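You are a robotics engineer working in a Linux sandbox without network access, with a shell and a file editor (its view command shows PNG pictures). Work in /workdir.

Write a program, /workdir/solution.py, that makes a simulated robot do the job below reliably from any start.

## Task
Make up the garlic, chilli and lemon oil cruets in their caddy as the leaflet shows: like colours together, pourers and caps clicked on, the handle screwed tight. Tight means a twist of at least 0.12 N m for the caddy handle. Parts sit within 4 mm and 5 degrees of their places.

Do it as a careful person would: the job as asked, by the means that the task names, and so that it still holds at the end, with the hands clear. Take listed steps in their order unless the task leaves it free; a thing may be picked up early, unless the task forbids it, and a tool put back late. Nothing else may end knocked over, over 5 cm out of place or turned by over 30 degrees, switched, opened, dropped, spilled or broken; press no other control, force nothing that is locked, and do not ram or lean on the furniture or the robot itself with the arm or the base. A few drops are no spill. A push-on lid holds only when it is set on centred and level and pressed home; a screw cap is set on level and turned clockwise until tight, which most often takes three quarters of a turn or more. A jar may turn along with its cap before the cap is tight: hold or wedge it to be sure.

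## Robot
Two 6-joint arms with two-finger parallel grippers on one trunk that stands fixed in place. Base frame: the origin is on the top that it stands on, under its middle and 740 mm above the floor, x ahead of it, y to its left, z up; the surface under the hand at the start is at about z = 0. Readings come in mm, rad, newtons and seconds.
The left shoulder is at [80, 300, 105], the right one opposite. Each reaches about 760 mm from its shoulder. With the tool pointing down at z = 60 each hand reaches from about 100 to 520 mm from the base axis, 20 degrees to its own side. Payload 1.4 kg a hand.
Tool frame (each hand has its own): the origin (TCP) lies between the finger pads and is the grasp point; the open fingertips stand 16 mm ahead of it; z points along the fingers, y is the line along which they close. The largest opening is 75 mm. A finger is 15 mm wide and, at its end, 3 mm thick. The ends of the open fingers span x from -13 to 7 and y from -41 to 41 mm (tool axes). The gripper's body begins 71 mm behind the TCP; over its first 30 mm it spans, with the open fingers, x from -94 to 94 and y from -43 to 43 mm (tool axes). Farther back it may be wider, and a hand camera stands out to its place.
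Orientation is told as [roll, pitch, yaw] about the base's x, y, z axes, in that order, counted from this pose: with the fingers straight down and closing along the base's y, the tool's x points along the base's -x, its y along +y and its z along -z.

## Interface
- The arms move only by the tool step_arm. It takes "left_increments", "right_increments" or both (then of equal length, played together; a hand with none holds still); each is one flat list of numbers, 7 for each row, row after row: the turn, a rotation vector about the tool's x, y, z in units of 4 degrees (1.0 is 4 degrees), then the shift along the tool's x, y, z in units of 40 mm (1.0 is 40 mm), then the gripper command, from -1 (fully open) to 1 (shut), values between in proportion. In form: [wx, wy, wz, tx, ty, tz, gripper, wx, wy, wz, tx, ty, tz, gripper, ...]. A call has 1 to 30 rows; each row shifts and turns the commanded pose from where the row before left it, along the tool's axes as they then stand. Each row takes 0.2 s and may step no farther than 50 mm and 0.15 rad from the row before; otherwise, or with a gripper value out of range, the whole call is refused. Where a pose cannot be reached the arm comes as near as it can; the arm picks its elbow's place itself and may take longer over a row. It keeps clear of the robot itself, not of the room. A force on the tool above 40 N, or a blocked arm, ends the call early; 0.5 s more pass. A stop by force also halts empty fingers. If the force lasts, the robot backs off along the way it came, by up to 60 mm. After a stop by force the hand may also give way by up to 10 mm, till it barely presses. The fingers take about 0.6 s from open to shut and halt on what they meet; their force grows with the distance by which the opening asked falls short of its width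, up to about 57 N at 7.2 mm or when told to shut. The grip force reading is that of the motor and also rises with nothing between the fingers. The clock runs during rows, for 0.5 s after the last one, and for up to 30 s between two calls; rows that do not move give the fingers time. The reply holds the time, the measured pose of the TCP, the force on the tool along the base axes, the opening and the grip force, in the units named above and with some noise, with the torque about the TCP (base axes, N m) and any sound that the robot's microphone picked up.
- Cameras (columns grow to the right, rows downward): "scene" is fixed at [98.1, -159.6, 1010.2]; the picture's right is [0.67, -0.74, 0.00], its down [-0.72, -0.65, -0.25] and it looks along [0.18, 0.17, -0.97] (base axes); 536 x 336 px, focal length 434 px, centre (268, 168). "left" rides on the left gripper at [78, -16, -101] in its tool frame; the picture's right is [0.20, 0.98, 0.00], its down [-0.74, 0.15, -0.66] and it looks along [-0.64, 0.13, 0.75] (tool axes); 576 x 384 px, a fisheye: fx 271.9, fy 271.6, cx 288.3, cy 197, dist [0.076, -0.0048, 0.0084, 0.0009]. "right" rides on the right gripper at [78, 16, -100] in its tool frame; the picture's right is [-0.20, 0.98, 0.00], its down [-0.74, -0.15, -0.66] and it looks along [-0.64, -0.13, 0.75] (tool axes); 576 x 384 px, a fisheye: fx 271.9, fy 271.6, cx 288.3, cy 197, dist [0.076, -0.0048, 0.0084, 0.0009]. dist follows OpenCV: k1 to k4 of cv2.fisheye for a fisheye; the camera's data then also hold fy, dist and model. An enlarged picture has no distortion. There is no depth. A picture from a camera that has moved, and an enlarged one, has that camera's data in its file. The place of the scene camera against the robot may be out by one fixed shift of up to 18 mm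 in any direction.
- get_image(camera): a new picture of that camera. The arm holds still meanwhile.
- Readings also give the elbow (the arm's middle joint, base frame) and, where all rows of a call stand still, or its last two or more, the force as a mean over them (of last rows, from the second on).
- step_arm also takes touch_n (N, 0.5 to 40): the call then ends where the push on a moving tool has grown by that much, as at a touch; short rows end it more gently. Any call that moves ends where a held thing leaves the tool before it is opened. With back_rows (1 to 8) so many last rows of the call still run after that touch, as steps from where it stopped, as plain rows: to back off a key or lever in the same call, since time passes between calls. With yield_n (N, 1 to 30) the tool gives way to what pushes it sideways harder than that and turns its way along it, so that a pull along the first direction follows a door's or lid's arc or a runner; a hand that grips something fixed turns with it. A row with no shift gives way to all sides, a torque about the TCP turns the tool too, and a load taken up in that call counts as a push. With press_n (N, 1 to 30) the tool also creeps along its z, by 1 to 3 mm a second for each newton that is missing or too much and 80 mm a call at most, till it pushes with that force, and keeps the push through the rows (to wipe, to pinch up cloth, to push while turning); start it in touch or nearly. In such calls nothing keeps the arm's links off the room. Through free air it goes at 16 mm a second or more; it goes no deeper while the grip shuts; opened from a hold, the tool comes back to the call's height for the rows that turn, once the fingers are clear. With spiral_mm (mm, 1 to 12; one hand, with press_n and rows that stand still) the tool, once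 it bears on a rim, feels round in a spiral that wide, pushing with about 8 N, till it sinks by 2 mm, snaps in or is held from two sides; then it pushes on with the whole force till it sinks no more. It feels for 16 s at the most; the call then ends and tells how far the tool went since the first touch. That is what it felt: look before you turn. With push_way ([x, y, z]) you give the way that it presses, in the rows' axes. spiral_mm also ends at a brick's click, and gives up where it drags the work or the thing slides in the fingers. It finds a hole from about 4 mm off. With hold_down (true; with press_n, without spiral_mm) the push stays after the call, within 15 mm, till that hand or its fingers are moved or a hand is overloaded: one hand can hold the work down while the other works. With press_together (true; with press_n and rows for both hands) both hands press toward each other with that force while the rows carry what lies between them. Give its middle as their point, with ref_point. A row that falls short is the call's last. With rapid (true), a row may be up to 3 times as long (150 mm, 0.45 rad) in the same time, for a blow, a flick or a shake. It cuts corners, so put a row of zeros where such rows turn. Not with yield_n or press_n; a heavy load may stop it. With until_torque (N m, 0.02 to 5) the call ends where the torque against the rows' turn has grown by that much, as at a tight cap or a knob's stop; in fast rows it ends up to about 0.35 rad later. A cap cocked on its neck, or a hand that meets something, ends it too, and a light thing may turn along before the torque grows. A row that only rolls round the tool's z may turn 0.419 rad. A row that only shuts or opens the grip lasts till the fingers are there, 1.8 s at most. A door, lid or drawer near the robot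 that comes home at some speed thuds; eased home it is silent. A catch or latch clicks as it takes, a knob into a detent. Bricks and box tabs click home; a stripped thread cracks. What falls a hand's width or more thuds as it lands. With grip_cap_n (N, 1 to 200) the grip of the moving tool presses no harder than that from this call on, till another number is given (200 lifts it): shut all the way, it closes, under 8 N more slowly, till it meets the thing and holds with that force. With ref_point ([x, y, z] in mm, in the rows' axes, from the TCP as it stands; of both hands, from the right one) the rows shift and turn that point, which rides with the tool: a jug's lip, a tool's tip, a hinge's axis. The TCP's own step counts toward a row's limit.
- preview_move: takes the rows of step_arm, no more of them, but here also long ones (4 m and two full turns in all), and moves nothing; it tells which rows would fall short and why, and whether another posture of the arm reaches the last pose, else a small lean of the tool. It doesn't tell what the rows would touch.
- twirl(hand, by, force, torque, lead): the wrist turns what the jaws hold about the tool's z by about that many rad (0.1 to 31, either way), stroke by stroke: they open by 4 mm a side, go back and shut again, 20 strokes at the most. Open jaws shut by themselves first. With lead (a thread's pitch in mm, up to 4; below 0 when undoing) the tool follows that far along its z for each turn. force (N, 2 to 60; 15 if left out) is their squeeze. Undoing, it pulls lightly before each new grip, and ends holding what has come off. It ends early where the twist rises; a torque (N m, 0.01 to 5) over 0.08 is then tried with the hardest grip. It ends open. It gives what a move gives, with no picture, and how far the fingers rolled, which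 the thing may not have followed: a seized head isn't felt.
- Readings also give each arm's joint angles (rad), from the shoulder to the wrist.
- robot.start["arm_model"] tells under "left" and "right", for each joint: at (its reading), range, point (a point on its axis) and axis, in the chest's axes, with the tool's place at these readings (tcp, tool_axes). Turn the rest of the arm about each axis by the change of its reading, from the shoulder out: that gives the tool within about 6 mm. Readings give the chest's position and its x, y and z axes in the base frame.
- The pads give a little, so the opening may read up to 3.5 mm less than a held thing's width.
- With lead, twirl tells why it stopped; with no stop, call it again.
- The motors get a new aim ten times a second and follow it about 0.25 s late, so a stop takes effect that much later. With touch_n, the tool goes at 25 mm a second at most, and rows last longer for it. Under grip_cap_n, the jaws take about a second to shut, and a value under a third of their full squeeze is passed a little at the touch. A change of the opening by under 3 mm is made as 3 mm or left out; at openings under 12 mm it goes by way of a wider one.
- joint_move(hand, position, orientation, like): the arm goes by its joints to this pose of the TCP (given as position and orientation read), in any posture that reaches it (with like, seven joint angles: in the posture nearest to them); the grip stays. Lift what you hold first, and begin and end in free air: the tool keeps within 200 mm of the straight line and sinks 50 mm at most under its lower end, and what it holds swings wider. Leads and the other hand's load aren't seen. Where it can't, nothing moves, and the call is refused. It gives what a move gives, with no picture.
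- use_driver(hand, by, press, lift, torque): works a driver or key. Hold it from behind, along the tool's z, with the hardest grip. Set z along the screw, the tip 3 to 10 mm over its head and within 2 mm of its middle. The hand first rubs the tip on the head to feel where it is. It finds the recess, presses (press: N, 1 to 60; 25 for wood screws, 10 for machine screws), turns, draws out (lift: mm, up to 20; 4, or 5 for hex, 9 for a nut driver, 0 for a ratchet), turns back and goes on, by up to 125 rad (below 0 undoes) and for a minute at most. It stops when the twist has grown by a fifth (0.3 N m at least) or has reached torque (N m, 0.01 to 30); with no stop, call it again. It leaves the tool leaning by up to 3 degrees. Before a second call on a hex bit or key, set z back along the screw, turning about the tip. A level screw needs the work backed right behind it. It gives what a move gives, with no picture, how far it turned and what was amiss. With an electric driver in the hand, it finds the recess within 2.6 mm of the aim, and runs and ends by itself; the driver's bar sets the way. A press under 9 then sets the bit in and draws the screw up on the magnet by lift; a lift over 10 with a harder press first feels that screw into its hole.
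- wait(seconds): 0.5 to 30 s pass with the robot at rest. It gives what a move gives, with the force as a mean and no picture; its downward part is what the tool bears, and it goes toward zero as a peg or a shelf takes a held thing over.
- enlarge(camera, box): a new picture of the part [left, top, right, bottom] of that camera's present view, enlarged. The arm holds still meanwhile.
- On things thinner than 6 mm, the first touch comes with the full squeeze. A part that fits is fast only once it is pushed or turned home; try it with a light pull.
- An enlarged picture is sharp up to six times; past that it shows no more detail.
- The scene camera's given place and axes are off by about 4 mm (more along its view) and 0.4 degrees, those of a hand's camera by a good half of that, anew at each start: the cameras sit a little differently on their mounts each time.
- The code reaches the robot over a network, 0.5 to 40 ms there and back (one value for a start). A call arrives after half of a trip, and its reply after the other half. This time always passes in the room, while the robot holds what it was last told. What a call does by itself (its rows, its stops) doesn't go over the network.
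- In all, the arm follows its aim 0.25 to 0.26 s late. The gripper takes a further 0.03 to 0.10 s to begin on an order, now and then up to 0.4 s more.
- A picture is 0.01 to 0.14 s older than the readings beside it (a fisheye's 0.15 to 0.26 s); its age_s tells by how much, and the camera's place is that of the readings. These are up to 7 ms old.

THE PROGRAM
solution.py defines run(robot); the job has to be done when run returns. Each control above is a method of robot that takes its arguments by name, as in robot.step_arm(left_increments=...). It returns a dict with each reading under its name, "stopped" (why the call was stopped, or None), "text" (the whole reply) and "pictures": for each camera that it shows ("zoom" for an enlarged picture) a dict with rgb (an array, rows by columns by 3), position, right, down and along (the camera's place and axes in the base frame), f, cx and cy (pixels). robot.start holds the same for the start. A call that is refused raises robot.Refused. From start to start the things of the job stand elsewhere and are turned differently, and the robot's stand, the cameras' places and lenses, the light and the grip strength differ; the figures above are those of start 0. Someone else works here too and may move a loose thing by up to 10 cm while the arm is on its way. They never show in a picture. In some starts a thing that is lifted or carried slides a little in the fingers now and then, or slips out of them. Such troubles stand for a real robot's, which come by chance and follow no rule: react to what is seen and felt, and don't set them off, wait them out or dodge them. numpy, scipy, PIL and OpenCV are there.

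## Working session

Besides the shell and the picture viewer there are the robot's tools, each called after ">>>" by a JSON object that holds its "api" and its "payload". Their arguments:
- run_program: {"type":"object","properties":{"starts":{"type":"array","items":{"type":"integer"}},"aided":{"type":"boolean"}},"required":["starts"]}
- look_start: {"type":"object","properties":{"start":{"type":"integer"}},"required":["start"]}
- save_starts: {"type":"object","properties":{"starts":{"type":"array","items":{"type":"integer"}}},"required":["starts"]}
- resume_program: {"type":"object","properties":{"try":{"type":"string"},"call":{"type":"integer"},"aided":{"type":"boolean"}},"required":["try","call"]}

Start 0 reads:
t: 0.0
left_position: [303.9, 297.1, 146.7]
left_orientation: [-0.004, 0.023, 0.0]
left_ft_force: [0.7, 0.2, -0.3]
left_torque: [-0.02, 0.02, 0.0]
left_width: 75.0
left_gripper_force: 0.2
left_joint angles: [0.007, 0.082, 0.0, 1.658, 1.424, 1.567, 0.007]
left_elbow: [102.0, 300.0, 368.0]
right_position: [397.9, -297.0, 125.0]
right_orientation: [0.004, 0.028, 0.0]
right_ft_force: [0.0, -0.8, 0.4]
right_torque: [-0.02, 0.06, 0.01]
right_width: 75.0
right_gripper_force: 0.1
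right_joint angles: [0.007, 0.461, 0.0, 1.262, 1.447, 1.567, 0.005]
right_elbow: [196.8, -299.1, 341.0]
chest position: [-0.1, -0.0, 105.0]
chest axes: [[1.0, 0.0, 0.0], [0.0, 1.0, 0.0], [0.0, 0.0, 1.0]]
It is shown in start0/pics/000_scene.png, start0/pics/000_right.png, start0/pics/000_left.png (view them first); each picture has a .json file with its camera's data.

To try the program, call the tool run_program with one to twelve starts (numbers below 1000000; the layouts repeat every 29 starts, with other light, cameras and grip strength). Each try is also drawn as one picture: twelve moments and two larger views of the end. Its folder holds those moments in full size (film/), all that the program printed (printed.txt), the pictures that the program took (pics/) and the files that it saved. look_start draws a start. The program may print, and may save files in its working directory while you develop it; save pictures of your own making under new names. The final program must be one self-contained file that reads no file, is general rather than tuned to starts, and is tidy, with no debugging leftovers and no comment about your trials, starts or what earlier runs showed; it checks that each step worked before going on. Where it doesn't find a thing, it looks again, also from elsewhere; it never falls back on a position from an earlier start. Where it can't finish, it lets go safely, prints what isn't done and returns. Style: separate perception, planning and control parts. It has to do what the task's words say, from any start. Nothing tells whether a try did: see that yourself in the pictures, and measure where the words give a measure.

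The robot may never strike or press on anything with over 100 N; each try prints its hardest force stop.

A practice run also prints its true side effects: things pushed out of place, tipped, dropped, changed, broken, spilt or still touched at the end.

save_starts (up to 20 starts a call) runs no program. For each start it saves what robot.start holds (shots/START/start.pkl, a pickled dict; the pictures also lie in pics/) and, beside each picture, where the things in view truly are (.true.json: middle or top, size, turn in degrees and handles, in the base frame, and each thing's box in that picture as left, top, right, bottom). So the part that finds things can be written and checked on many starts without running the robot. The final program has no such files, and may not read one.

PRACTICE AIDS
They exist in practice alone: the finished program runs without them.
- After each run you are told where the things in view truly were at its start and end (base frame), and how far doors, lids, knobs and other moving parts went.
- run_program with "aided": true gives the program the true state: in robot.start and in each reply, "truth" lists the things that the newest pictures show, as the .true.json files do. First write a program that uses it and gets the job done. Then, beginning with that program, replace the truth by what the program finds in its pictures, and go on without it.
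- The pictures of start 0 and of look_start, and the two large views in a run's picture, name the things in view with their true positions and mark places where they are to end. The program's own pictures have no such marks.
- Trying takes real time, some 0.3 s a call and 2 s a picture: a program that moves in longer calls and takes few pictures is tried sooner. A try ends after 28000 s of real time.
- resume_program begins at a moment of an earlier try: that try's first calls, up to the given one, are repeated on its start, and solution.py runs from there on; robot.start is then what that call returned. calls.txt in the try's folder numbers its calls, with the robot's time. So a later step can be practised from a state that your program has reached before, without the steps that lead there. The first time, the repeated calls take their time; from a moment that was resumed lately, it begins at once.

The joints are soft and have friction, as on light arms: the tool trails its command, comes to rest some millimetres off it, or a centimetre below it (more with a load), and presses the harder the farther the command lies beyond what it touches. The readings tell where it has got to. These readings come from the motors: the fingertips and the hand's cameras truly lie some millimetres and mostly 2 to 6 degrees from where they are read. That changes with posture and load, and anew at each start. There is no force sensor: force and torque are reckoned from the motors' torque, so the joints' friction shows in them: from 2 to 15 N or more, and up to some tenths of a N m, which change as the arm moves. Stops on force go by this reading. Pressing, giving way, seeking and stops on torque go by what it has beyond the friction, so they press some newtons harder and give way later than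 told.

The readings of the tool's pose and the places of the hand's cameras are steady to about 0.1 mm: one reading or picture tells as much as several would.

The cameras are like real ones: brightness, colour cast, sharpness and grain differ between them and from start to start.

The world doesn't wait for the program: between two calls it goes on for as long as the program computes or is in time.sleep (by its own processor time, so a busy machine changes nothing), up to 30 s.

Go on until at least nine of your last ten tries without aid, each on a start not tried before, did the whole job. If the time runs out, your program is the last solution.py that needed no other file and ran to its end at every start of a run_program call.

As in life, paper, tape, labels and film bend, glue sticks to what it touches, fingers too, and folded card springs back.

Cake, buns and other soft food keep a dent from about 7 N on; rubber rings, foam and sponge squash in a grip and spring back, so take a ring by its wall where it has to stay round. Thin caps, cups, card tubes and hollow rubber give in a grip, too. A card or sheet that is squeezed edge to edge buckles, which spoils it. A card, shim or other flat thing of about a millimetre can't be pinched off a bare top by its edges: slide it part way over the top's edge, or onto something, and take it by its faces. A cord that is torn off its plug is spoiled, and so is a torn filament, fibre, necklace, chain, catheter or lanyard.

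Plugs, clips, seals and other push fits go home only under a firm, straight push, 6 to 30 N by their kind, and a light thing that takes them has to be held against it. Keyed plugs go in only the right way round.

```bash
cd /workdir; ls -laR . | head -50; for f in start0/pics/*.json; do echo $f; cat $f; echo; done; nproc; free -g; python3 -V; pip list 2>/dev/null
```

```text
.:
total 16
drwxr-xr-x  4 agent agent 4096 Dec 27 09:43 .
drwxr-xr-x 22 root  root  4096 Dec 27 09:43 ..
drwxr-xr-x  2 agent agent 4096 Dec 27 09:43 pics
drwxr-xr-x  3 agent agent 4096 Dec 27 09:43 start0

./pics:
total 8
drwxr-xr-x 2 agent agent 4096 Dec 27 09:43 .
drwxr-xr-x 4 agent agent 4096 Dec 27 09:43 ..

./start0:
total 12
drwxr-xr-x 3 agent agent 4096 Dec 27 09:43 .
drwxr-xr-x 4 agent agent 4096 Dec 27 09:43 ..
drwxr-xr-x 2 agent agent 4096 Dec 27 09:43 pics

./start0/pics:
total 1016
drwxr-xr-x 2 agent agent   4096 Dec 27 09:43 .
drwxr-xr-x 3 agent agent   4096 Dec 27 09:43 ..
-rw-r--r-- 1 agent agent    267 Jan  1  1970 000_left.json
-rw-r--r-- 1 agent agent 310947 Jan  1  1970 000_left.png
-rw-r--r-- 1 agent agent    272 Jan  1  1970 000_right.json
-rw-r--r-- 1 agent agent 383680 Jan  1  1970 000_right.png
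-rw-r--r-- 1 agent agent    196 Jan  1  1970 000_scene.json
-rw-r--r-- 1 agent agent 321119 Jan  1  1970 000_scene.png
start0/pics/000_left.json
{"position": [227.1, 281.0, 249.5], "right": [-0.2038, 0.979, 0.0011], "down": [0.7536, 0.1562, 0.6386], "along": [0.625, 0.131, -0.7695], "f": 271.9, "cx": 288.3, "cy": 197.0, "fy": 271.6, "dist": [0.076, -0.0048, 0.0084, 0.0009], "model": "fisheye", "age_s": 0.183}
start0/pics/000_right.json
{"position": [322.1, -281.0, 227.8], "right": [0.202, 0.9794, -0.0019], "down": [0.7571, -0.1549, 0.6347], "along": [0.6213, -0.1297, -0.7727], "f": 271.9, "cx": 288.3, "cy": 197.0, "fy": 271.6, "dist": [0.076, -0.0048, 0.0084, 0.0009], "model": "fisheye", "age_s": 0.236}
start0/pics/000_scene.json
{"position": [98.1, -159.6, 1010.2], "right": [0.6741, -0.7386, 0.0], "down": [-0.7157, -0.6531, -0.2474], "along": [0.1828, 0.1668, -0.9689], "f": 434.5, "cx": 268.0, "cy": 168.0, "age_s": 0.067}
2
               total        used        free      shared  buff/cache   available
Mem:               3           0           3           0           0           3
Swap:              0           0           0
Python 3.13.15
```

View /workdir/start0/pics/000_scene.png

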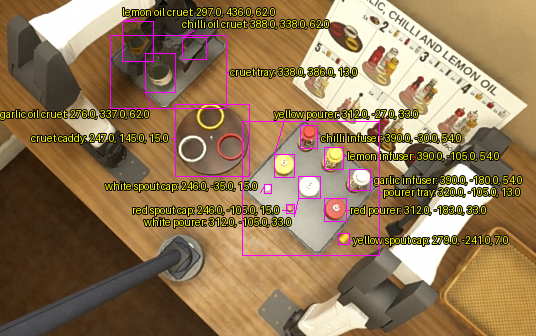

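View /workdir/start0/pics/000_right.png

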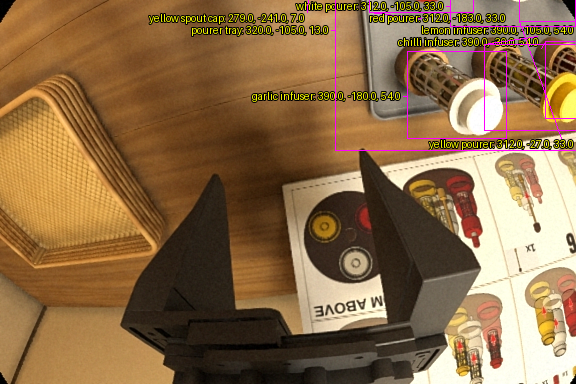

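View /workdir/start0/pics/000_left.png

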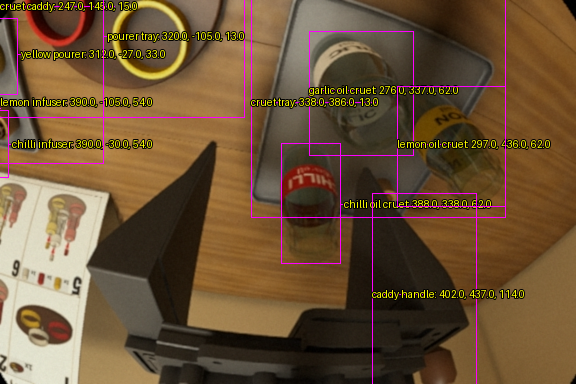

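>>> {"api": "save_starts", "payload": {"starts": [0,1,2,3,4,5,6,7,8,9]}}

```text
shots/0: start.pkl, pics/000_scene.true.json, pics/000_right.true.json, pics/000_left.true.json
shots/1: start.pkl, pics/000_scene.true.json, pics/000_right.true.json, pics/000_left.true.json
shots/2: start.pkl, pics/000_scene.true.json, pics/000_right.true.json, pics/000_left.true.json
shots/3: start.pkl, pics/000_scene.true.json, pics/000_right.true.json, pics/000_left.true.json
shots/4: start.pkl, pics/000_scene.true.json, pics/000_right.true.json, pics/000_left.true.json
shots/5: start.pkl, pics/000_scene.true.json, pics/000_right.true.json, pics/000_left.true.json
shots/6: start.pkl, pics/000_scene.true.json, pics/000_right.true.json, pics/000_left.true.json
shots/7: start.pkl, pics/000_scene.true.json, pics/000_right.true.json, pics/000_left.true.json
shots/8: start.pkl, pics/000_scene.true.json, pics/000_right.true.json, pics/000_left.true.json
shots/9: start.pkl, pics/000_scene.true.json, pics/000_right.true.json, pics/000_left.true.json
```

>>> {"api": "look_start", "payload": {"start": 1}}

```text
t: 0.0
left_position: [399.5, 298.0, 122.2]
left_orientation: [0.002, 0.014, -0.005]
left_ft_force: [0.6, -0.8, 0.3]
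left_torque: [0.0, 0.02, 0.05]
left_width: 75.0
left_gripper_force: 0.1
left_joint angles: [0.007, 0.45, 0.0, 1.285, 1.419, 1.573, 0.002]
left_elbow: [195.0, 299.1, 343.0]
right_position: [397.8, -297.3, 120.4]
right_orientation: [0.004, 0.03, -0.002]
right_ft_force: [0.1, 0.3, 0.2]
right_torque: [0.01, 0.01, 0.05]
right_width: 75.0
right_gripper_force: 0.0
right_joint angles: [0.005, 0.459, 0.0, 1.281, 1.429, 1.567, 0.007]
right_elbow: [197.1, -298.8, 342.3]
chest position: [0.1, -0.2, 104.9]
chest axes: [[1.0, 0.0, 0.0], [0.0, 1.0, 0.0], [0.0, 0.0, 1.0]]
pictures: runs/002_start1/pics/000_scene.png, runs/002_start1/pics/000_right.png, runs/002_start1/pics/000_left.png
```

```bash
cd /workdir; ls -R shots/0 runs; cat shots/0/pics/000_scene.true.json; echo; cat shots/0/pics/000_left.true.json; python3 -c "
import pickle
s=pickle.load(open('shots/0/start.pkl','rb'))
for k,v in s.items():
    if k!='pictures': print(k,repr(v))
for k,v in s['pictures'].items():
    print(k,{a:(b if a!='rgb' else b.shape) for a,b in v.items()})
"; python3 -c "import numpy,scipy,cv2,PIL;print(numpy.__version__,scipy.__version__,cv2.__version__,PIL.__version__)"; python3 -c "import matplotlib" ; python3 -c "import sklearn"; python3 -c "import torch"; which gcc g++ cc
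```

```text
runs:
002_start1

runs/002_start1:
pics

runs/002_start1/pics:
000_left.json
000_left.png
000_right.json
000_right.png
000_scene.json
000_scene.png

shots/0:
pics
start.pkl

shots/0/pics:
000_left.json
000_left.png
000_left.true.json
000_right.json
000_right.png
000_right.true.json
000_scene.json
000_scene.png
000_scene.true.json
{"time_s": 0.0, "things": [{"name": "cruet caddy", "centre": [247.0, 145.0, 15.0], "size": [176.0, 176.0, 30.0], "yaw": 76.0, "tilt": 0, "foot_top_z": [0.0, 30.0], "box": [175, 104, 249, 176]}, {"name": "garlic oil cruet", "centre": [276.0, 337.0, 62.0], "size": [52.0, 52.0, 115.0], "yaw": -89.0, "tilt": 0, "foot_top_z": [4.0, 119.0], "box": [145, 53, 175, 92]}, {"name": "garlic infuser", "centre": [390.0, -180.0, 54.0], "size": [36.0, 36.0, 99.0], "yaw": -90.0, "tilt": 0, "foot_top_z": [4.0, 103.0], "box": [349, 169, 370, 190]}, {"name": "chilli oil cruet", "centre": [388.0, 338.0, 62.0], "size": [52.0, 52.0, 115.0], "yaw": -89.0, "tilt": 0, "foot_top_z": [4.0, 119.0], "box": [182, 37, 206, 59]}, {"name": "chilli infuser", "centre": [390.0, -30.0, 54.0], "size": [36.0, 36.0, 99.0], "yaw": -90.0, "tilt": 0, "foot_top_z": [4.0, 103.0], "box": [300, 125, 317, 148]}, {"name": "lemon oil cruet", "centre": [297.0, 436.0, 62.0], "size": [52.0, 52.0, 115.0], "yaw": -89.0, "tilt": 0, "foot_top_z": [4.0, 119.0], "box": [122, 21, 153, 61]}, {"name": "lemon infuser", "centre": [390.0, -105.0, 54.0], "size": [36.0, 36.0, 99.0], "yaw": -90.0, "tilt": 0, "foot_top_z": [4.0, 103.0], "box": [324, 147, 343, 169]}, {"name": "white pourer", "centre": [312.0, -105.0, 33.0], "size": [47.0, 47.0, 58.0], "yaw": -90.0, "tilt": 0, "foot_top_z": [4.0, 62.0], "box": [298, 176, 320, 198]}, {"name": "white spout cap", "centre": [246.0, -35.0, 15.0], "size": [16.0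, 16.0, 22.0], "yaw": -90.0, "tilt": 0, "foot_top_z": [4.0, 26.0], "box": [264, 184, 271, 193]}, {"name": "red pourer", "centre": [312.0, -183.0, 33.0], "size": [47.0, 47.0, 58.0], "yaw": -90.0, "tilt": 0, "foot_top_z": [4.0, 62.0], "box": [324, 198, 346, 221]}, {"name": "red spout cap", "centre": [246.0, -105.0, 15.0], "size": [16.0, 16.0, 22.0], "yaw": -90.0, "tilt": 0, "foot_top_z": [4.0, 26.0], "box": [286, 204, 294, 213]}, {"name": "yellow pourer", "centre": [312.0, -27.0, 33.0], "size": [47.0, 47.0, 58.0], "yaw": -90.0, "tilt": 0, "foot_top_z": [4.0, 62.0], "box": [274, 154, 294, 177]}, {"name": "yellow spout cap", "centre": [279.0, -241.0, 7.0], "size": [16.0, 16.0, 22.0], "yaw": -93.0, "tilt": 90, "foot_top_z": [-3.0, 18.0], "box": [338, 233, 349, 244]}, {"name": "caddy handle", "centre": [402.0, 437.0, 114.0], "size": [28.0, 28.0, 220.0], "yaw": -89.0, "tilt": 0, "foot_top_z": [4.0, 224.0]}, {"name": "cruet tray", "centre": [338.0, 386.0, 13.0], "size": [200.0, 230.0, 26.0], "yaw": -89.0, "tilt": 0, "foot_top_z": [0.0, 26.0], "box": [110, 35, 226, 108]}, {"name": "pourer tray", "centre": [320.0, -105.0, 13.0], "size": [240.0, 230.0, 26.0], "yaw": -90.0, "tilt": 0, "foot_top_z": [0.0, 26.0], "box": [242, 121, 379, 255]}]}
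{"time_s": 0.0, "things": [{"name": "cruet caddy", "centre": [247.0, 145.0, 15.0], "size": [176.0, 176.0, 30.0], "yaw": 76.0, "tilt": 0, "foot_top_z": [0.0, 30.0], "box": [-16, -143, 244, 117]}, {"name": "garlic oil cruet", "centre": [276.0, 337.0, 62.0], "size": [52.0, 52.0, 115.0], "yaw": -89.0, "tilt": 0, "foot_top_z": [4.0, 119.0], "box": [309, 31, 413, 155]}, {"name": "garlic infuser", "centre": [390.0, -180.0, 54.0], "size": [36.0, 36.0, 99.0], "yaw": -90.0, "tilt": 0, "foot_top_z": [4.0, 103.0]}, {"name": "chilli oil cruet", "centre": [388.0, 338.0, 62.0], "size": [52.0, 52.0, 115.0], "yaw": -89.0, "tilt": 0, "foot_top_z": [4.0, 119.0], "box": [281, 143, 340, 263]}, {"name": "chilli infuser", "centre": [390.0, -30.0, 54.0], "size": [36.0, 36.0, 99.0], "yaw": -90.0, "tilt": 0, "foot_top_z": [4.0, 103.0], "box": [-54, 110, 8, 177]}, {"name": "lemon oil cruet", "centre": [297.0, 436.0, 62.0], "size": [52.0, 52.0, 115.0], "yaw": -89.0, "tilt": 0, "foot_top_z": [4.0, 119.0], "box": [397, 86, 505, 206]}, {"name": "lemon infuser", "centre": [390.0, -105.0, 54.0], "size": [36.0, 36.0, 99.0], "yaw": -90.0, "tilt": 0, "foot_top_z": [4.0, 103.0], "box": [-52, 105, -31, 142]}, {"name": "white pourer", "centre": [312.0, -105.0, 33.0], "size": [47.0, 47.0, 58.0], "yaw": -90.0, "tilt": 0, "foot_top_z": [4.0, 62.0]}, {"name": "white spout cap", "centre": [246.0, -35.0, 15.0], "size": [16.0, 16.0, 22.0], "yaw": -90.0, "tilt": 0, "foot_top_z": [4.0, 26.0]}, {"name": "red pourer", "centre": [312.0, -183.0, 33.0], "size": [47.0, 47.0, 58.0], "yaw": -90.0, "tilt": 0, "foot_top_z": [4.0, 62.0]}, {"name": "red spout cap", "centre": [246.0, -105.0, 15.0], "size": [16.0, 16.0, 22.0], "yaw": -90.0, "tilt": 0, "foot_top_z": [4.0, 26.0]}, {"name": "yellow pourer", "centre": [312.0, -27.0, 33.0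], "size": [47.0, 47.0, 58.0], "yaw": -90.0, "tilt": 0, "foot_top_z": [4.0, 62.0], "box": [-45, 18, 17, 94]}, {"name": "yellow spout cap", "centre": [279.0, -241.0, 7.0], "size": [16.0, 16.0, 22.0], "yaw": -93.0, "tilt": 90, "foot_top_z": [-3.0, 18.0]}, {"name": "caddy handle", "centre": [402.0, 437.0, 114.0], "size": [28.0, 28.0, 220.0], "yaw": -89.0, "tilt": 0, "foot_top_z": [4.0, 224.0], "box": [372, 193, 476, 398]}, {"name": "cruet tray", "centre": [338.0, 386.0, 13.0], "size": [200.0, 230.0, 26.0], "yaw": -89.0, "tilt": 0, "foot_top_z": [0.0, 26.0], "box": [251, -12, 505, 217]}, {"name": "pourer tray", "centre": [320.0, -105.0, 13.0], "size": [240.0, 230.0, 26.0], "yaw": -90.0, "tilt": 0, "foot_top_z": [0.0, 26.0], "box": [-53, -92, 103, 163]}]}stopped None
text 't: 0.0\nleft_position: [303.9, 297.1, 146.7]\nleft_orientation: [-0.004, 0.023, 0.0]\nleft_ft_force: [0.7, 0.2, -0.3]\nleft_torque: [-0.02, 0.02, 0.0]\nleft_width: 75.0\nleft_gripper_force: 0.2\nleft_joint angles: [0.007, 0.082, 0.0, 1.658, 1.424, 1.567, 0.007]\nleft_elbow: [102.0, 300.0, 368.0]\nright_position: [397.9, -297.0, 125.0]\nright_orientation: [0.004, 0.028, 0.0]\nright_ft_force: [0.0, -0.8, 0.4]\nright_torque: [-0.02, 0.06, 0.01]\nright_width: 75.0\nright_gripper_force: 0.1\nright_joint angles: [0.007, 0.461, 0.0, 1.262, 1.447, 1.567, 0.005]\nright_elbow: [196.8, -299.1, 341.0]\nchest position: [-0.1, -0.0, 105.0]\nchest axes: [[1.0, 0.0, 0.0], [0.0, 1.0, 0.0], [0.0, 0.0, 1.0]]'
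t 0.0
left_position [303.9, 297.1, 146.7]
left_orientation [-0.004, 0.023, 0.0]
left_ft_force [0.7, 0.2, -0.3]
left_torque [-0.02, 0.02, 0.0]
left_width 75.0
left_gripper_force 0.2
left_joint angles [0.007, 0.082, 0.0, 1.658, 1.424, 1.567, 0.007]
left_elbow [102.0, 300.0, 368.0]
right_position [397.9, -297.0, 125.0]
right_orientation [0.004, 0.028, 0.0]
right_ft_force [0.0, -0.8, 0.4]
right_torque [-0.02, 0.06, 0.01]
right_width 75.0
right_gripper_force 0.1
right_joint angles [0.007, 0.461, 0.0, 1.262, 1.447, 1.567, 0.005]
right_elbow [196.8, -299.1, 341.0]
chest position [-0.1, -0.0, 105.0]
chest axes [[1.0, 0.0, 0.0], [0.0, 1.0, 0.0], [0.0, 0.0, 1.0]]
arm_model {'left': {'at': [0.0075, 0.08238, 0.0, 1.65771, 1.42489, 1.56643, 0.0075], 'range': [[-2.58309, 3.01942], [-1.53589, 2.05949], [0.0, 0.0], [0.03491, 3.05433], [-1.53589, 1.53589], [0.03491, 3.10669], [-2.05949, 2.05949]], 'point': [[60.0, 300.0, -40.9], [80.0, 299.8, 0.0], [80.0, 299.8, 0.0], [101.7, 299.7, 263.1], [353.3, 297.8, 281.0], [391.1, 297.5, 206.1], [350.8, 297.7, 171.7]], 'axis': [[0.0, 0.0, -1.0], [0.0074, 1.0, 0.0], [0.0, 0.0, 0.0], [0.0074, 1.0, 0.0], [0.0074, 1.0, 0.0], [0.9997, -0.0074, -0.0233], [0.0234, 0.0041, 0.9997]], 'slides': [False, False, False, False, False, False, False], 'tcp': [303.7, 297.1, 41.8], 'tool_axes': [[-0.9997, 0.0, 0.0234], [-0.0001, 1.0, -0.0041], [-0.0234, -0.0041, -0.9997]]}, 'right': {'at': [0.00611, 0.46112, 0.0, 1.26135, 1.44705, 1.56678, 0.00576], 'range': [[-2.58309, 3.01942], [-1.53589, 2.05949], [0.0, 0.0], [0.03491, 3.05433], [-1.53589, 1.53589], [0.03491, 3.10669], [-2.05949, 2.05949]], 'point': [[60.0, -300.0, -40.9], [80.0, -299.9, 0.0], [80.0, -299.9, 0.0], [197.5, -299.1, 236.5], [448.7, -297.6, 258.7], [486.1, -297.4, 183.7], [445.7, -297.5, 149.5]], 'axis':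 [[0.0, 0.0, 1.0], [-0.0062, 1.0, 0.0], [0.0, 0.0, 0.0], [-0.0062, 1.0, 0.0], [-0.0062, 1.0, 0.0], [-0.9996, -0.0062, 0.028], [-0.028, 0.0038, -0.9996]], 'slides': [False, False, False, False, False, False, False], 'tcp': [398.0, -297.0, 19.8], 'tool_axes': [[-0.9996, -0.0003, 0.028], [-0.0002, 1.0, 0.0038], [-0.028, 0.0038, -0.9996]]}}
scene {'position': array([  98.1, -159.6, 1010.2]), 'right': array([ 0.6741, -0.7386,  0.    ]), 'down': array([-0.7157, -0.6531, -0.2474]), 'along': array([ 0.1828,  0.1668, -0.9689]), 'f': 434.5, 'cx': 268.0, 'cy': 168.0, 'age_s': 0.067, 'rgb': (336, 536, 3)}
right {'position': array([ 322.1, -281. ,  227.8]), 'right': array([ 0.202 ,  0.9794, -0.0019]), 'down': array([ 0.7571, -0.1549,  0.6347]), 'along': array([ 0.6213, -0.1297, -0.7727]), 'f': 271.9, 'cx': 288.3, 'cy': 197.0, 'fy': 271.6, 'dist': array([ 0.076 , -0.0048,  0.0084,  0.0009]), 'model': 'fisheye', 'age_s': 0.236, 'rgb': (384, 576, 3)}
left {'position': array([227.1, 281. , 249.5]), 'right': array([-0.2038,  0.979 ,  0.0011]), 'down': array([0.7536, 0.1562, 0.6386]), 'along': array([ 0.625 ,  0.131 , -0.7695]), 'f': 271.9, 'cx': 288.3, 'cy': 197.0, 'fy': 271.6, 'dist': array([ 0.076 , -0.0048,  0.0084,  0.0009]), 'model': 'fisheye', 'age_s': 0.183, 'rgb': (384, 576, 3)}
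2.3.5 1.16.1 4.12.0 12.3.0Traceback (most recent call last):
  File "<string>", line 1, in <module>
    import matplotlib
ModuleNotFoundError: No module named 'matplotlib'
Traceback (most recent call last):
  File "<string>", line 1, in <module>
    import sklearn
ModuleNotFoundError: No module named 'sklearn'
Traceback (most recent call last):
  File "<string>", line 1, in <module>
    import torch
ModuleNotFoundError: No module named 'torch'
which: no gcc in (/usr/local/sbin:/usr/local/bin:/usr/sbin:/usr/bin:/sbin:/bin)
which: no g++ in (/usr/local/sbin:/usr/local/bin:/usr/sbin:/usr/bin:/sbin:/bin)
which: no cc in (/usr/local/sbin:/usr/local/bin:/usr/sbin:/usr/bin:/sbin:/bin)
```

View /workdir/runs/002_start1/pics/000_scene.png

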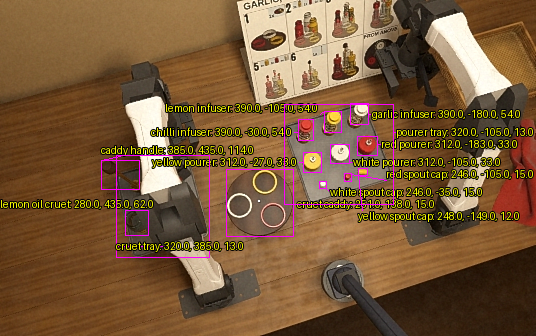

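>>> {"api": "save_starts", "payload": {"starts": [10,11,12,13,14,15,16,17,18,19,20,21,22,23,24,25,26,27,28]}}

```text
shots/10: start.pkl, pics/000_scene.true.json, pics/000_right.true.json, pics/000_left.true.json
shots/11: start.pkl, pics/000_scene.true.json, pics/000_right.true.json, pics/000_left.true.json
shots/12: start.pkl, pics/000_scene.true.json, pics/000_right.true.json, pics/000_left.true.json
shots/13: start.pkl, pics/000_scene.true.json, pics/000_right.true.json, pics/000_left.true.json
shots/14: start.pkl, pics/000_scene.true.json, pics/000_right.true.json, pics/000_left.true.json
shots/15: start.pkl, pics/000_scene.true.json, pics/000_right.true.json, pics/000_left.true.json
shots/16: start.pkl, pics/000_scene.true.json, pics/000_right.true.json, pics/000_left.true.json
shots/17: start.pkl, pics/000_scene.true.json, pics/000_right.true.json, pics/000_left.true.json
shots/18: start.pkl, pics/000_scene.true.json, pics/000_right.true.json, pics/000_left.true.json
shots/19: start.pkl, pics/000_scene.true.json, pics/000_right.true.json, pics/000_left.true.json
shots/20: start.pkl, pics/000_scene.true.json, pics/000_right.true.json, pics/000_left.true.json
shots/21: start.pkl, pics/000_scene.true.json, pics/000_right.true.json, pics/000_left.true.json
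shots/22: start.pkl, pics/000_scene.true.json, pics/000_right.true.json, pics/000_left.true.json
shots/23: start.pkl, pics/000_scene.true.json, pics/000_right.true.json, pics/000_left.true.json
shots/24: start.pkl, pics/000_scene.true.json, pics/000_right.true.json, pics/000_left.true.json
shots/25: start.pkl, pics/000_scene.true.json, pics/000_right.true.json, pics/000_left.true.json
shots/26: start.pkl, pics/000_scene.true.json, pics/000_right.true.json, pics/000_left.true.json
shots/27: start.pkl, pics/000_scene.true.json, pics/000_right.true.json, pics/000_left.true.json
shots/28: start.pkl, pics/000_scene.true.json, pics/000_right.true.json, pics/000_left.true.json
```

```bash
cd /workdir; cat > solution.py <<'E'
def run(robot):
    for box in ([320,0,536,135],[330,0,440,70],[380,30,490,100],[310,40,420,110],[360,70,470,140],[420,60,530,130],[240,115,390,260],[165,95,260,185],[100,10,235,110]):
        r=robot.enlarge(camera="scene",box=box)
        print({k:(v if k!='rgb' else v.shape) for k,v in r['pictures']['zoom'].items()})
    print(r.keys(), r['text'])
    r=robot.get_image(camera="right")
    print(r.keys(), r['text'])
    for box in ([270,150,576,384],[330,0,576,160]):
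        r=robot.enlarge(camera="right",box=box)
        print({k:(v if k!='rgb' else v.shape) for k,v in r['pictures']['zoom'].items()})
    r=robot.enlarge(camera="left",box=[0,170,130,384])
    r=robot.enlarge(camera="left",box=[250,0,520,270])
    print(dir(robot))
E
```

```text
(no output)
```

>>> {"api": "run_program", "payload": {"starts": [0]}}

```text
start 0: the program ran to its end; ended at 1 s after 14 calls; force stops 0; side effects: none; picture: runs/004_start0/film.png
truly, at the start (base frame, mm): cruet caddy middle [247.0, 145.0, 15.0], turned 76.0 degrees; garlic oil cruet middle [276.0, 337.0, 62.0], turned -89.0 degrees; garlic infuser middle [390.0, -180.0, 54.0], turned -90.0 degrees; chilli oil cruet middle [388.0, 338.0, 62.0], turned -89.0 degrees; chilli infuser middle [390.0, -30.0, 54.0], turned -90.0 degrees; lemon oil cruet middle [297.0, 436.0, 62.0], turned -89.0 degrees; lemon infuser middle [390.0, -105.0, 54.0], turned -90.0 degrees; white pourer middle [312.0, -105.0, 33.0], turned -90.0 degrees; white spout cap middle [246.0, -35.0, 15.0], turned -90.0 degrees; red pourer middle [312.0, -183.0, 33.0], turned -90.0 degrees; red spout cap middle [246.0, -105.0, 15.0], turned -90.0 degrees; yellow pourer middle [312.0, -27.0, 33.0], turned -90.0 degrees; yellow spout cap middle [279.0, -241.0, 7.0], turned -93.0 degrees; caddy handle middle [402.0, 437.0, 114.0], turned -89.0 degrees; cruet tray middle [338.0, 386.0, 13.0], turned -89.0 degrees; pourer tray middle [320.0, -105.0, 13.0], turned -90.0 degrees
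truly, at the end (base frame, mm): cruet caddy middle [247.0, 145.0, 15.0], turned 76.0 degrees; garlic oil cruet middle [276.0, 337.0, 62.0], turned -89.0 degrees; garlic infuser middle [390.0, -180.0, 54.0], turned -90.0 degrees; chilli oil cruet middle [388.0, 338.0, 62.0], turned -89.0 degrees; chilli infuser middle [390.0, -30.0, 54.0], turned -90.0 degrees; lemon oil cruet middle [297.0, 436.0, 62.0], turned -89.0 degrees; lemon infuser middle [390.0, -105.0, 54.0], turned -90.0 degrees; white pourer middle [312.0, -105.0, 33.0], turned -90.0 degrees; white spout cap middle [246.0, -35.0, 15.0], turned -90.0 degrees; red pourer middle [312.0, -183.0, 33.0], turned -90.0 degrees; red spout cap middle [246.0, -105.0, 15.0], turned -90.0 degrees; yellow pourer middle [312.0, -27.0, 33.0], turned -90.0 degrees; yellow spout cap middle [279.0, -241.0, 7.0], turned -93.0 degrees; caddy handle middle [402.0, 437.0, 114.0], turned -89.0 degrees; cruet tray middle [338.0, 386.0, 13.0], turned -89.0 degrees; pourer tray middle [320.0, -105.0, 13.0], turned -90.0 degrees
'cy': 614.4, 'age_s': 0.094, 'rgb': (336, 536, 3)}
{'position': array([  98.1, -159.6, 1010.2]), 'right': array([ 0.6741, -0.7386,  0.    ]), 'down': array([-0.7157, -0.6531, -0.2474]), 'along': array([ 0.1828,  0.1668, -0.9689]), 'f': 2085.8, 'cx': -437.6, 'cy': 470.4, 'age_s': 0.067, 'rgb': (336, 536, 3)}
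{'position': array([  98.1, -159.6, 1010.2]), 'right': array([ 0.6741, -0.7386,  0.    ]), 'down': array([-0.7157, -0.6531, -0.2474]), 'along': array([ 0.1828,  0.1668, -0.9689]), 'f': 2085.8, 'cx': -725.6, 'cy': 518.4, 'age_s': 0.051, 'rgb': (336, 536, 3)}
{'position': array([  98.1, -159.6, 1010.2]), 'right': array([ 0.6741, -0.7386,  0.    ]), 'down': array([-0.7157, -0.6531, -0.2474]), 'along': array([ 0.1828,  0.1668, -0.9689]), 'f': 1006.9, 'cx': 159.1, 'cy': 122.8, 'age_s': 0.091, 'rgb': (336, 536, 3)}
{'position': array([  98.1, -159.6, 1010.2]), 'right': array([ 0.6741, -0.7386,  0.    ]), 'down': array([-0.7157, -0.6531, -0.2474]), 'along': array([ 0.1828,  0.1668, -0.9689]), 'f': 1622.3, 'cx': 475.2, 'cy': 272.5, 'age_s': 0.064, 'rgb': (336, 536, 3)}
{'position': array([  98.1, -159.6, 1010.2]), 'right': array([ 0.6741, -0.7386,  0.    ]), 'down': array([-0.7157, -0.6531, -0.2474]), 'along': array([ 0.1828,  0.1668, -0.9689]), 'f': 1460.1, 'cx': 605.7, 'cy': 530.9, 'age_s': 0.038, 'rgb': (336, 536, 3)}
dict_keys(['stopped', 'text', '3.36 times; it has an f, cx and cy of its own', 'pictures']) 3.36 times; it has an f, cx and cy of its own
dict_keys(['stopped', 'text', 'taken', 'pictures']) taken
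{'position': array([ 322.1, -280.9,  227.9]), 'right': array([ 0.2016,  0.9794, -0.0018]), 'down': array([ 0.7573, -0.1547,  0.6345]), 'along': array([ 0.6212, -0.1293, -0.7729]), 'f': 240.8, 'cx': 59.5, 'cy': 59.5, 'age_s': 0.22, 'rgb': (576, 576, 3)}
{'position': array([ 322.1, -280.9,  227.9]), 'right': array([ 0.2016,  0.9794, -0.0018]), 'down': array([ 0.7573, -0.1547,  0.6345]), 'along': array([ 0.6212, -0.1293, -0.7729]), 'f': 287.0, 'cx': -39.7, 'cy': 615.3, 'age_s': 0.227, 'rgb': (576, 576, 3)}
['Refused', '__class__', '__delattr__', '__dict__', '__dir__', '__doc__', '__eq__', '__firstlineno__', '__format__', '__ge__', '__getattr__', '__getattribute__', '__getstate__', '__gt__', '__hash__', '__init__', '__init_subclass__', '__le__', '__lt__', '__module__', '__ne__', '__new__', '__reduce__', '__reduce_ex__', '__repr__', '__setattr__', '__sizeof__', '__static_attributes__', '__str__', '__subclasshook__', '__weakref__', '_answer', '_n', 'start']
```

```bash
cd /workdir; ls -R runs/004_start0; cat runs/004_start0/calls.txt; python3 -c "
import cv2,glob,numpy as np
fs=sorted(glob.glob('runs/004_start0/pics/*zoom*.png'))
print(fs)
for f in fs: print(cv2.imread(f).shape)
"
```

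```text
runs/004_start0:
calls.txt
film
film.png
pics
printed.txt
solution.py

runs/004_start0/film:
00_0s.png
01_0s.png
02_0s.png
03_0s.png
04_0s.png
05_0s.png
06_1s.png
07_1s.png
08_1s.png
09_1s.png
10_1s.png
11_1s.png

runs/004_start0/pics:
000_left.json
000_left.png
000_right.json
000_right.png
000_scene.json
000_scene.png
001_zoom.json
001_zoom.png
002_zoom.json
002_zoom.png
003_zoom.json
003_zoom.png
004_zoom.json
004_zoom.png
005_zoom.json
005_zoom.png
006_zoom.json
006_zoom.png
007_zoom.json
007_zoom.png
008_zoom.json
008_zoom.png
009_zoom.json
009_zoom.png
010_right.json
010_right.png
011_zoom.json
011_zoom.png
012_zoom.json
012_zoom.png
013_zoom.json
013_zoom.png
014_zoom.json
014_zoom.png
1 0.1 s enlarge
2 0.1 s enlarge
3 0.1 s enlarge
4 0.2 s enlarge
5 0.2 s enlarge
6 0.2 s enlarge
7 0.3 s enlarge
8 0.3 s enlarge
9 0.4 s enlarge
10 0.4 s get_image
11 0.5 s enlarge
12 0.5 s enlarge
13 0.5 s enlarge
14 0.6 s enlarge
['runs/004_start0/pics/001_zoom.png', 'runs/004_start0/pics/002_zoom.png', 'runs/004_start0/pics/003_zoom.png', 'runs/004_start0/pics/004_zoom.png', 'runs/004_start0/pics/005_zoom.png', 'runs/004_start0/pics/006_zoom.png', 'runs/004_start0/pics/007_zoom.png', 'runs/004_start0/pics/008_zoom.png', 'runs/004_start0/pics/009_zoom.png', 'runs/004_start0/pics/011_zoom.png', 'runs/004_start0/pics/012_zoom.png', 'runs/004_start0/pics/013_zoom.png', 'runs/004_start0/pics/014_zoom.png']
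(336, 536, 3)
(336, 536, 3)
(336, 536, 3)
(336, 536, 3)
(336, 536, 3)
(336, 536, 3)
(336, 536, 3)
(336, 536, 3)
(336, 536, 3)
(576, 576, 3)
(576, 576, 3)
(576, 576, 3)
(576, 576, 3)
```

View /workdir/runs/004_start0/film.png

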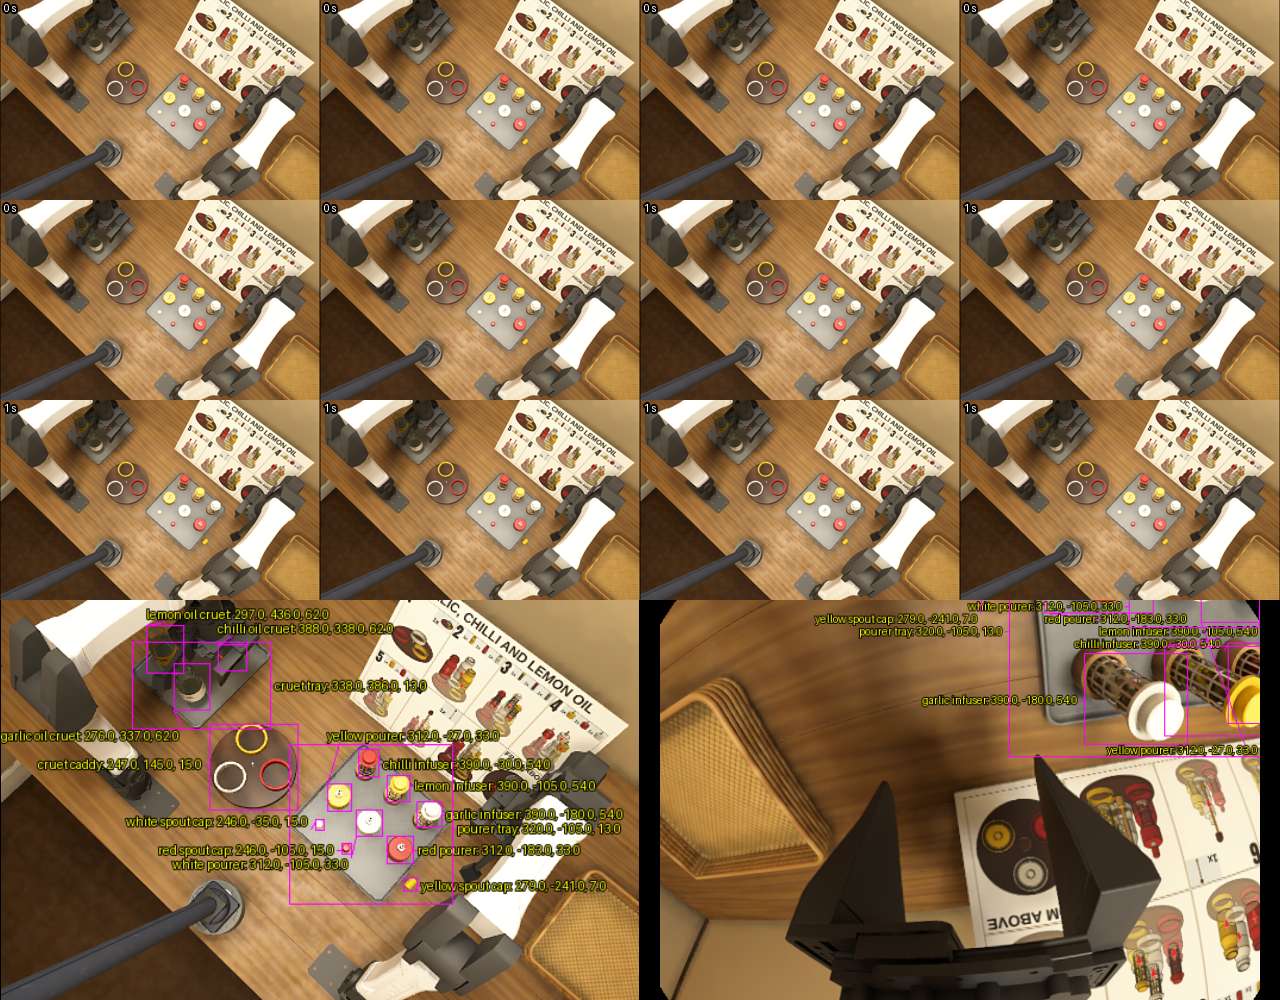

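```bash
cd /workdir; mkdir -p view; cat > mont.py <<'E'
import sys,cv2,numpy as np
def mont(ims,cols,scale=1.0,labels=None):
    ims=[cv2.imread(i) if isinstance(i,str) else i for i in ims]
    ims=[cv2.resize(i,None,fx=scale,fy=scale,interpolation=cv2.INTER_AREA if scale<1 else cv2.INTER_CUBIC) for i in ims]
    h=max(i.shape[0] for i in ims); w=max(i.shape[1] for i in ims)
    rows=(len(ims)+cols-1)//cols
    o=np.zeros((rows*h,cols*w,3),np.uint8)
    for k,i in enumerate(ims):
        r,c=divmod(k,cols); o[r*h:r*h+i.shape[0],c*w:c*w+i.shape[1]]=i
        if labels: cv2.putText(o,str(labels[k]),(c*w+3,r*h+14),0,0.5,(0,255,0),1)
    return o
if __name__=='__main__':
    import os
    out,cols,scale=sys.argv[1],int(sys.argv[2]),float(sys.argv[3])
    fs=sys.argv[4:]
    cv2.imwrite(out,mont(fs,cols,scale,[os.path.basename(f)[:-4] for f in fs]))
E
python3 mont.py view/a.png 3 1 runs/004_start0/pics/00[1-9]_zoom.png; python3 mont.py view/b.png 2 1 runs/004_start0/pics/01?_zoom.png
```

```text
(no output)
```

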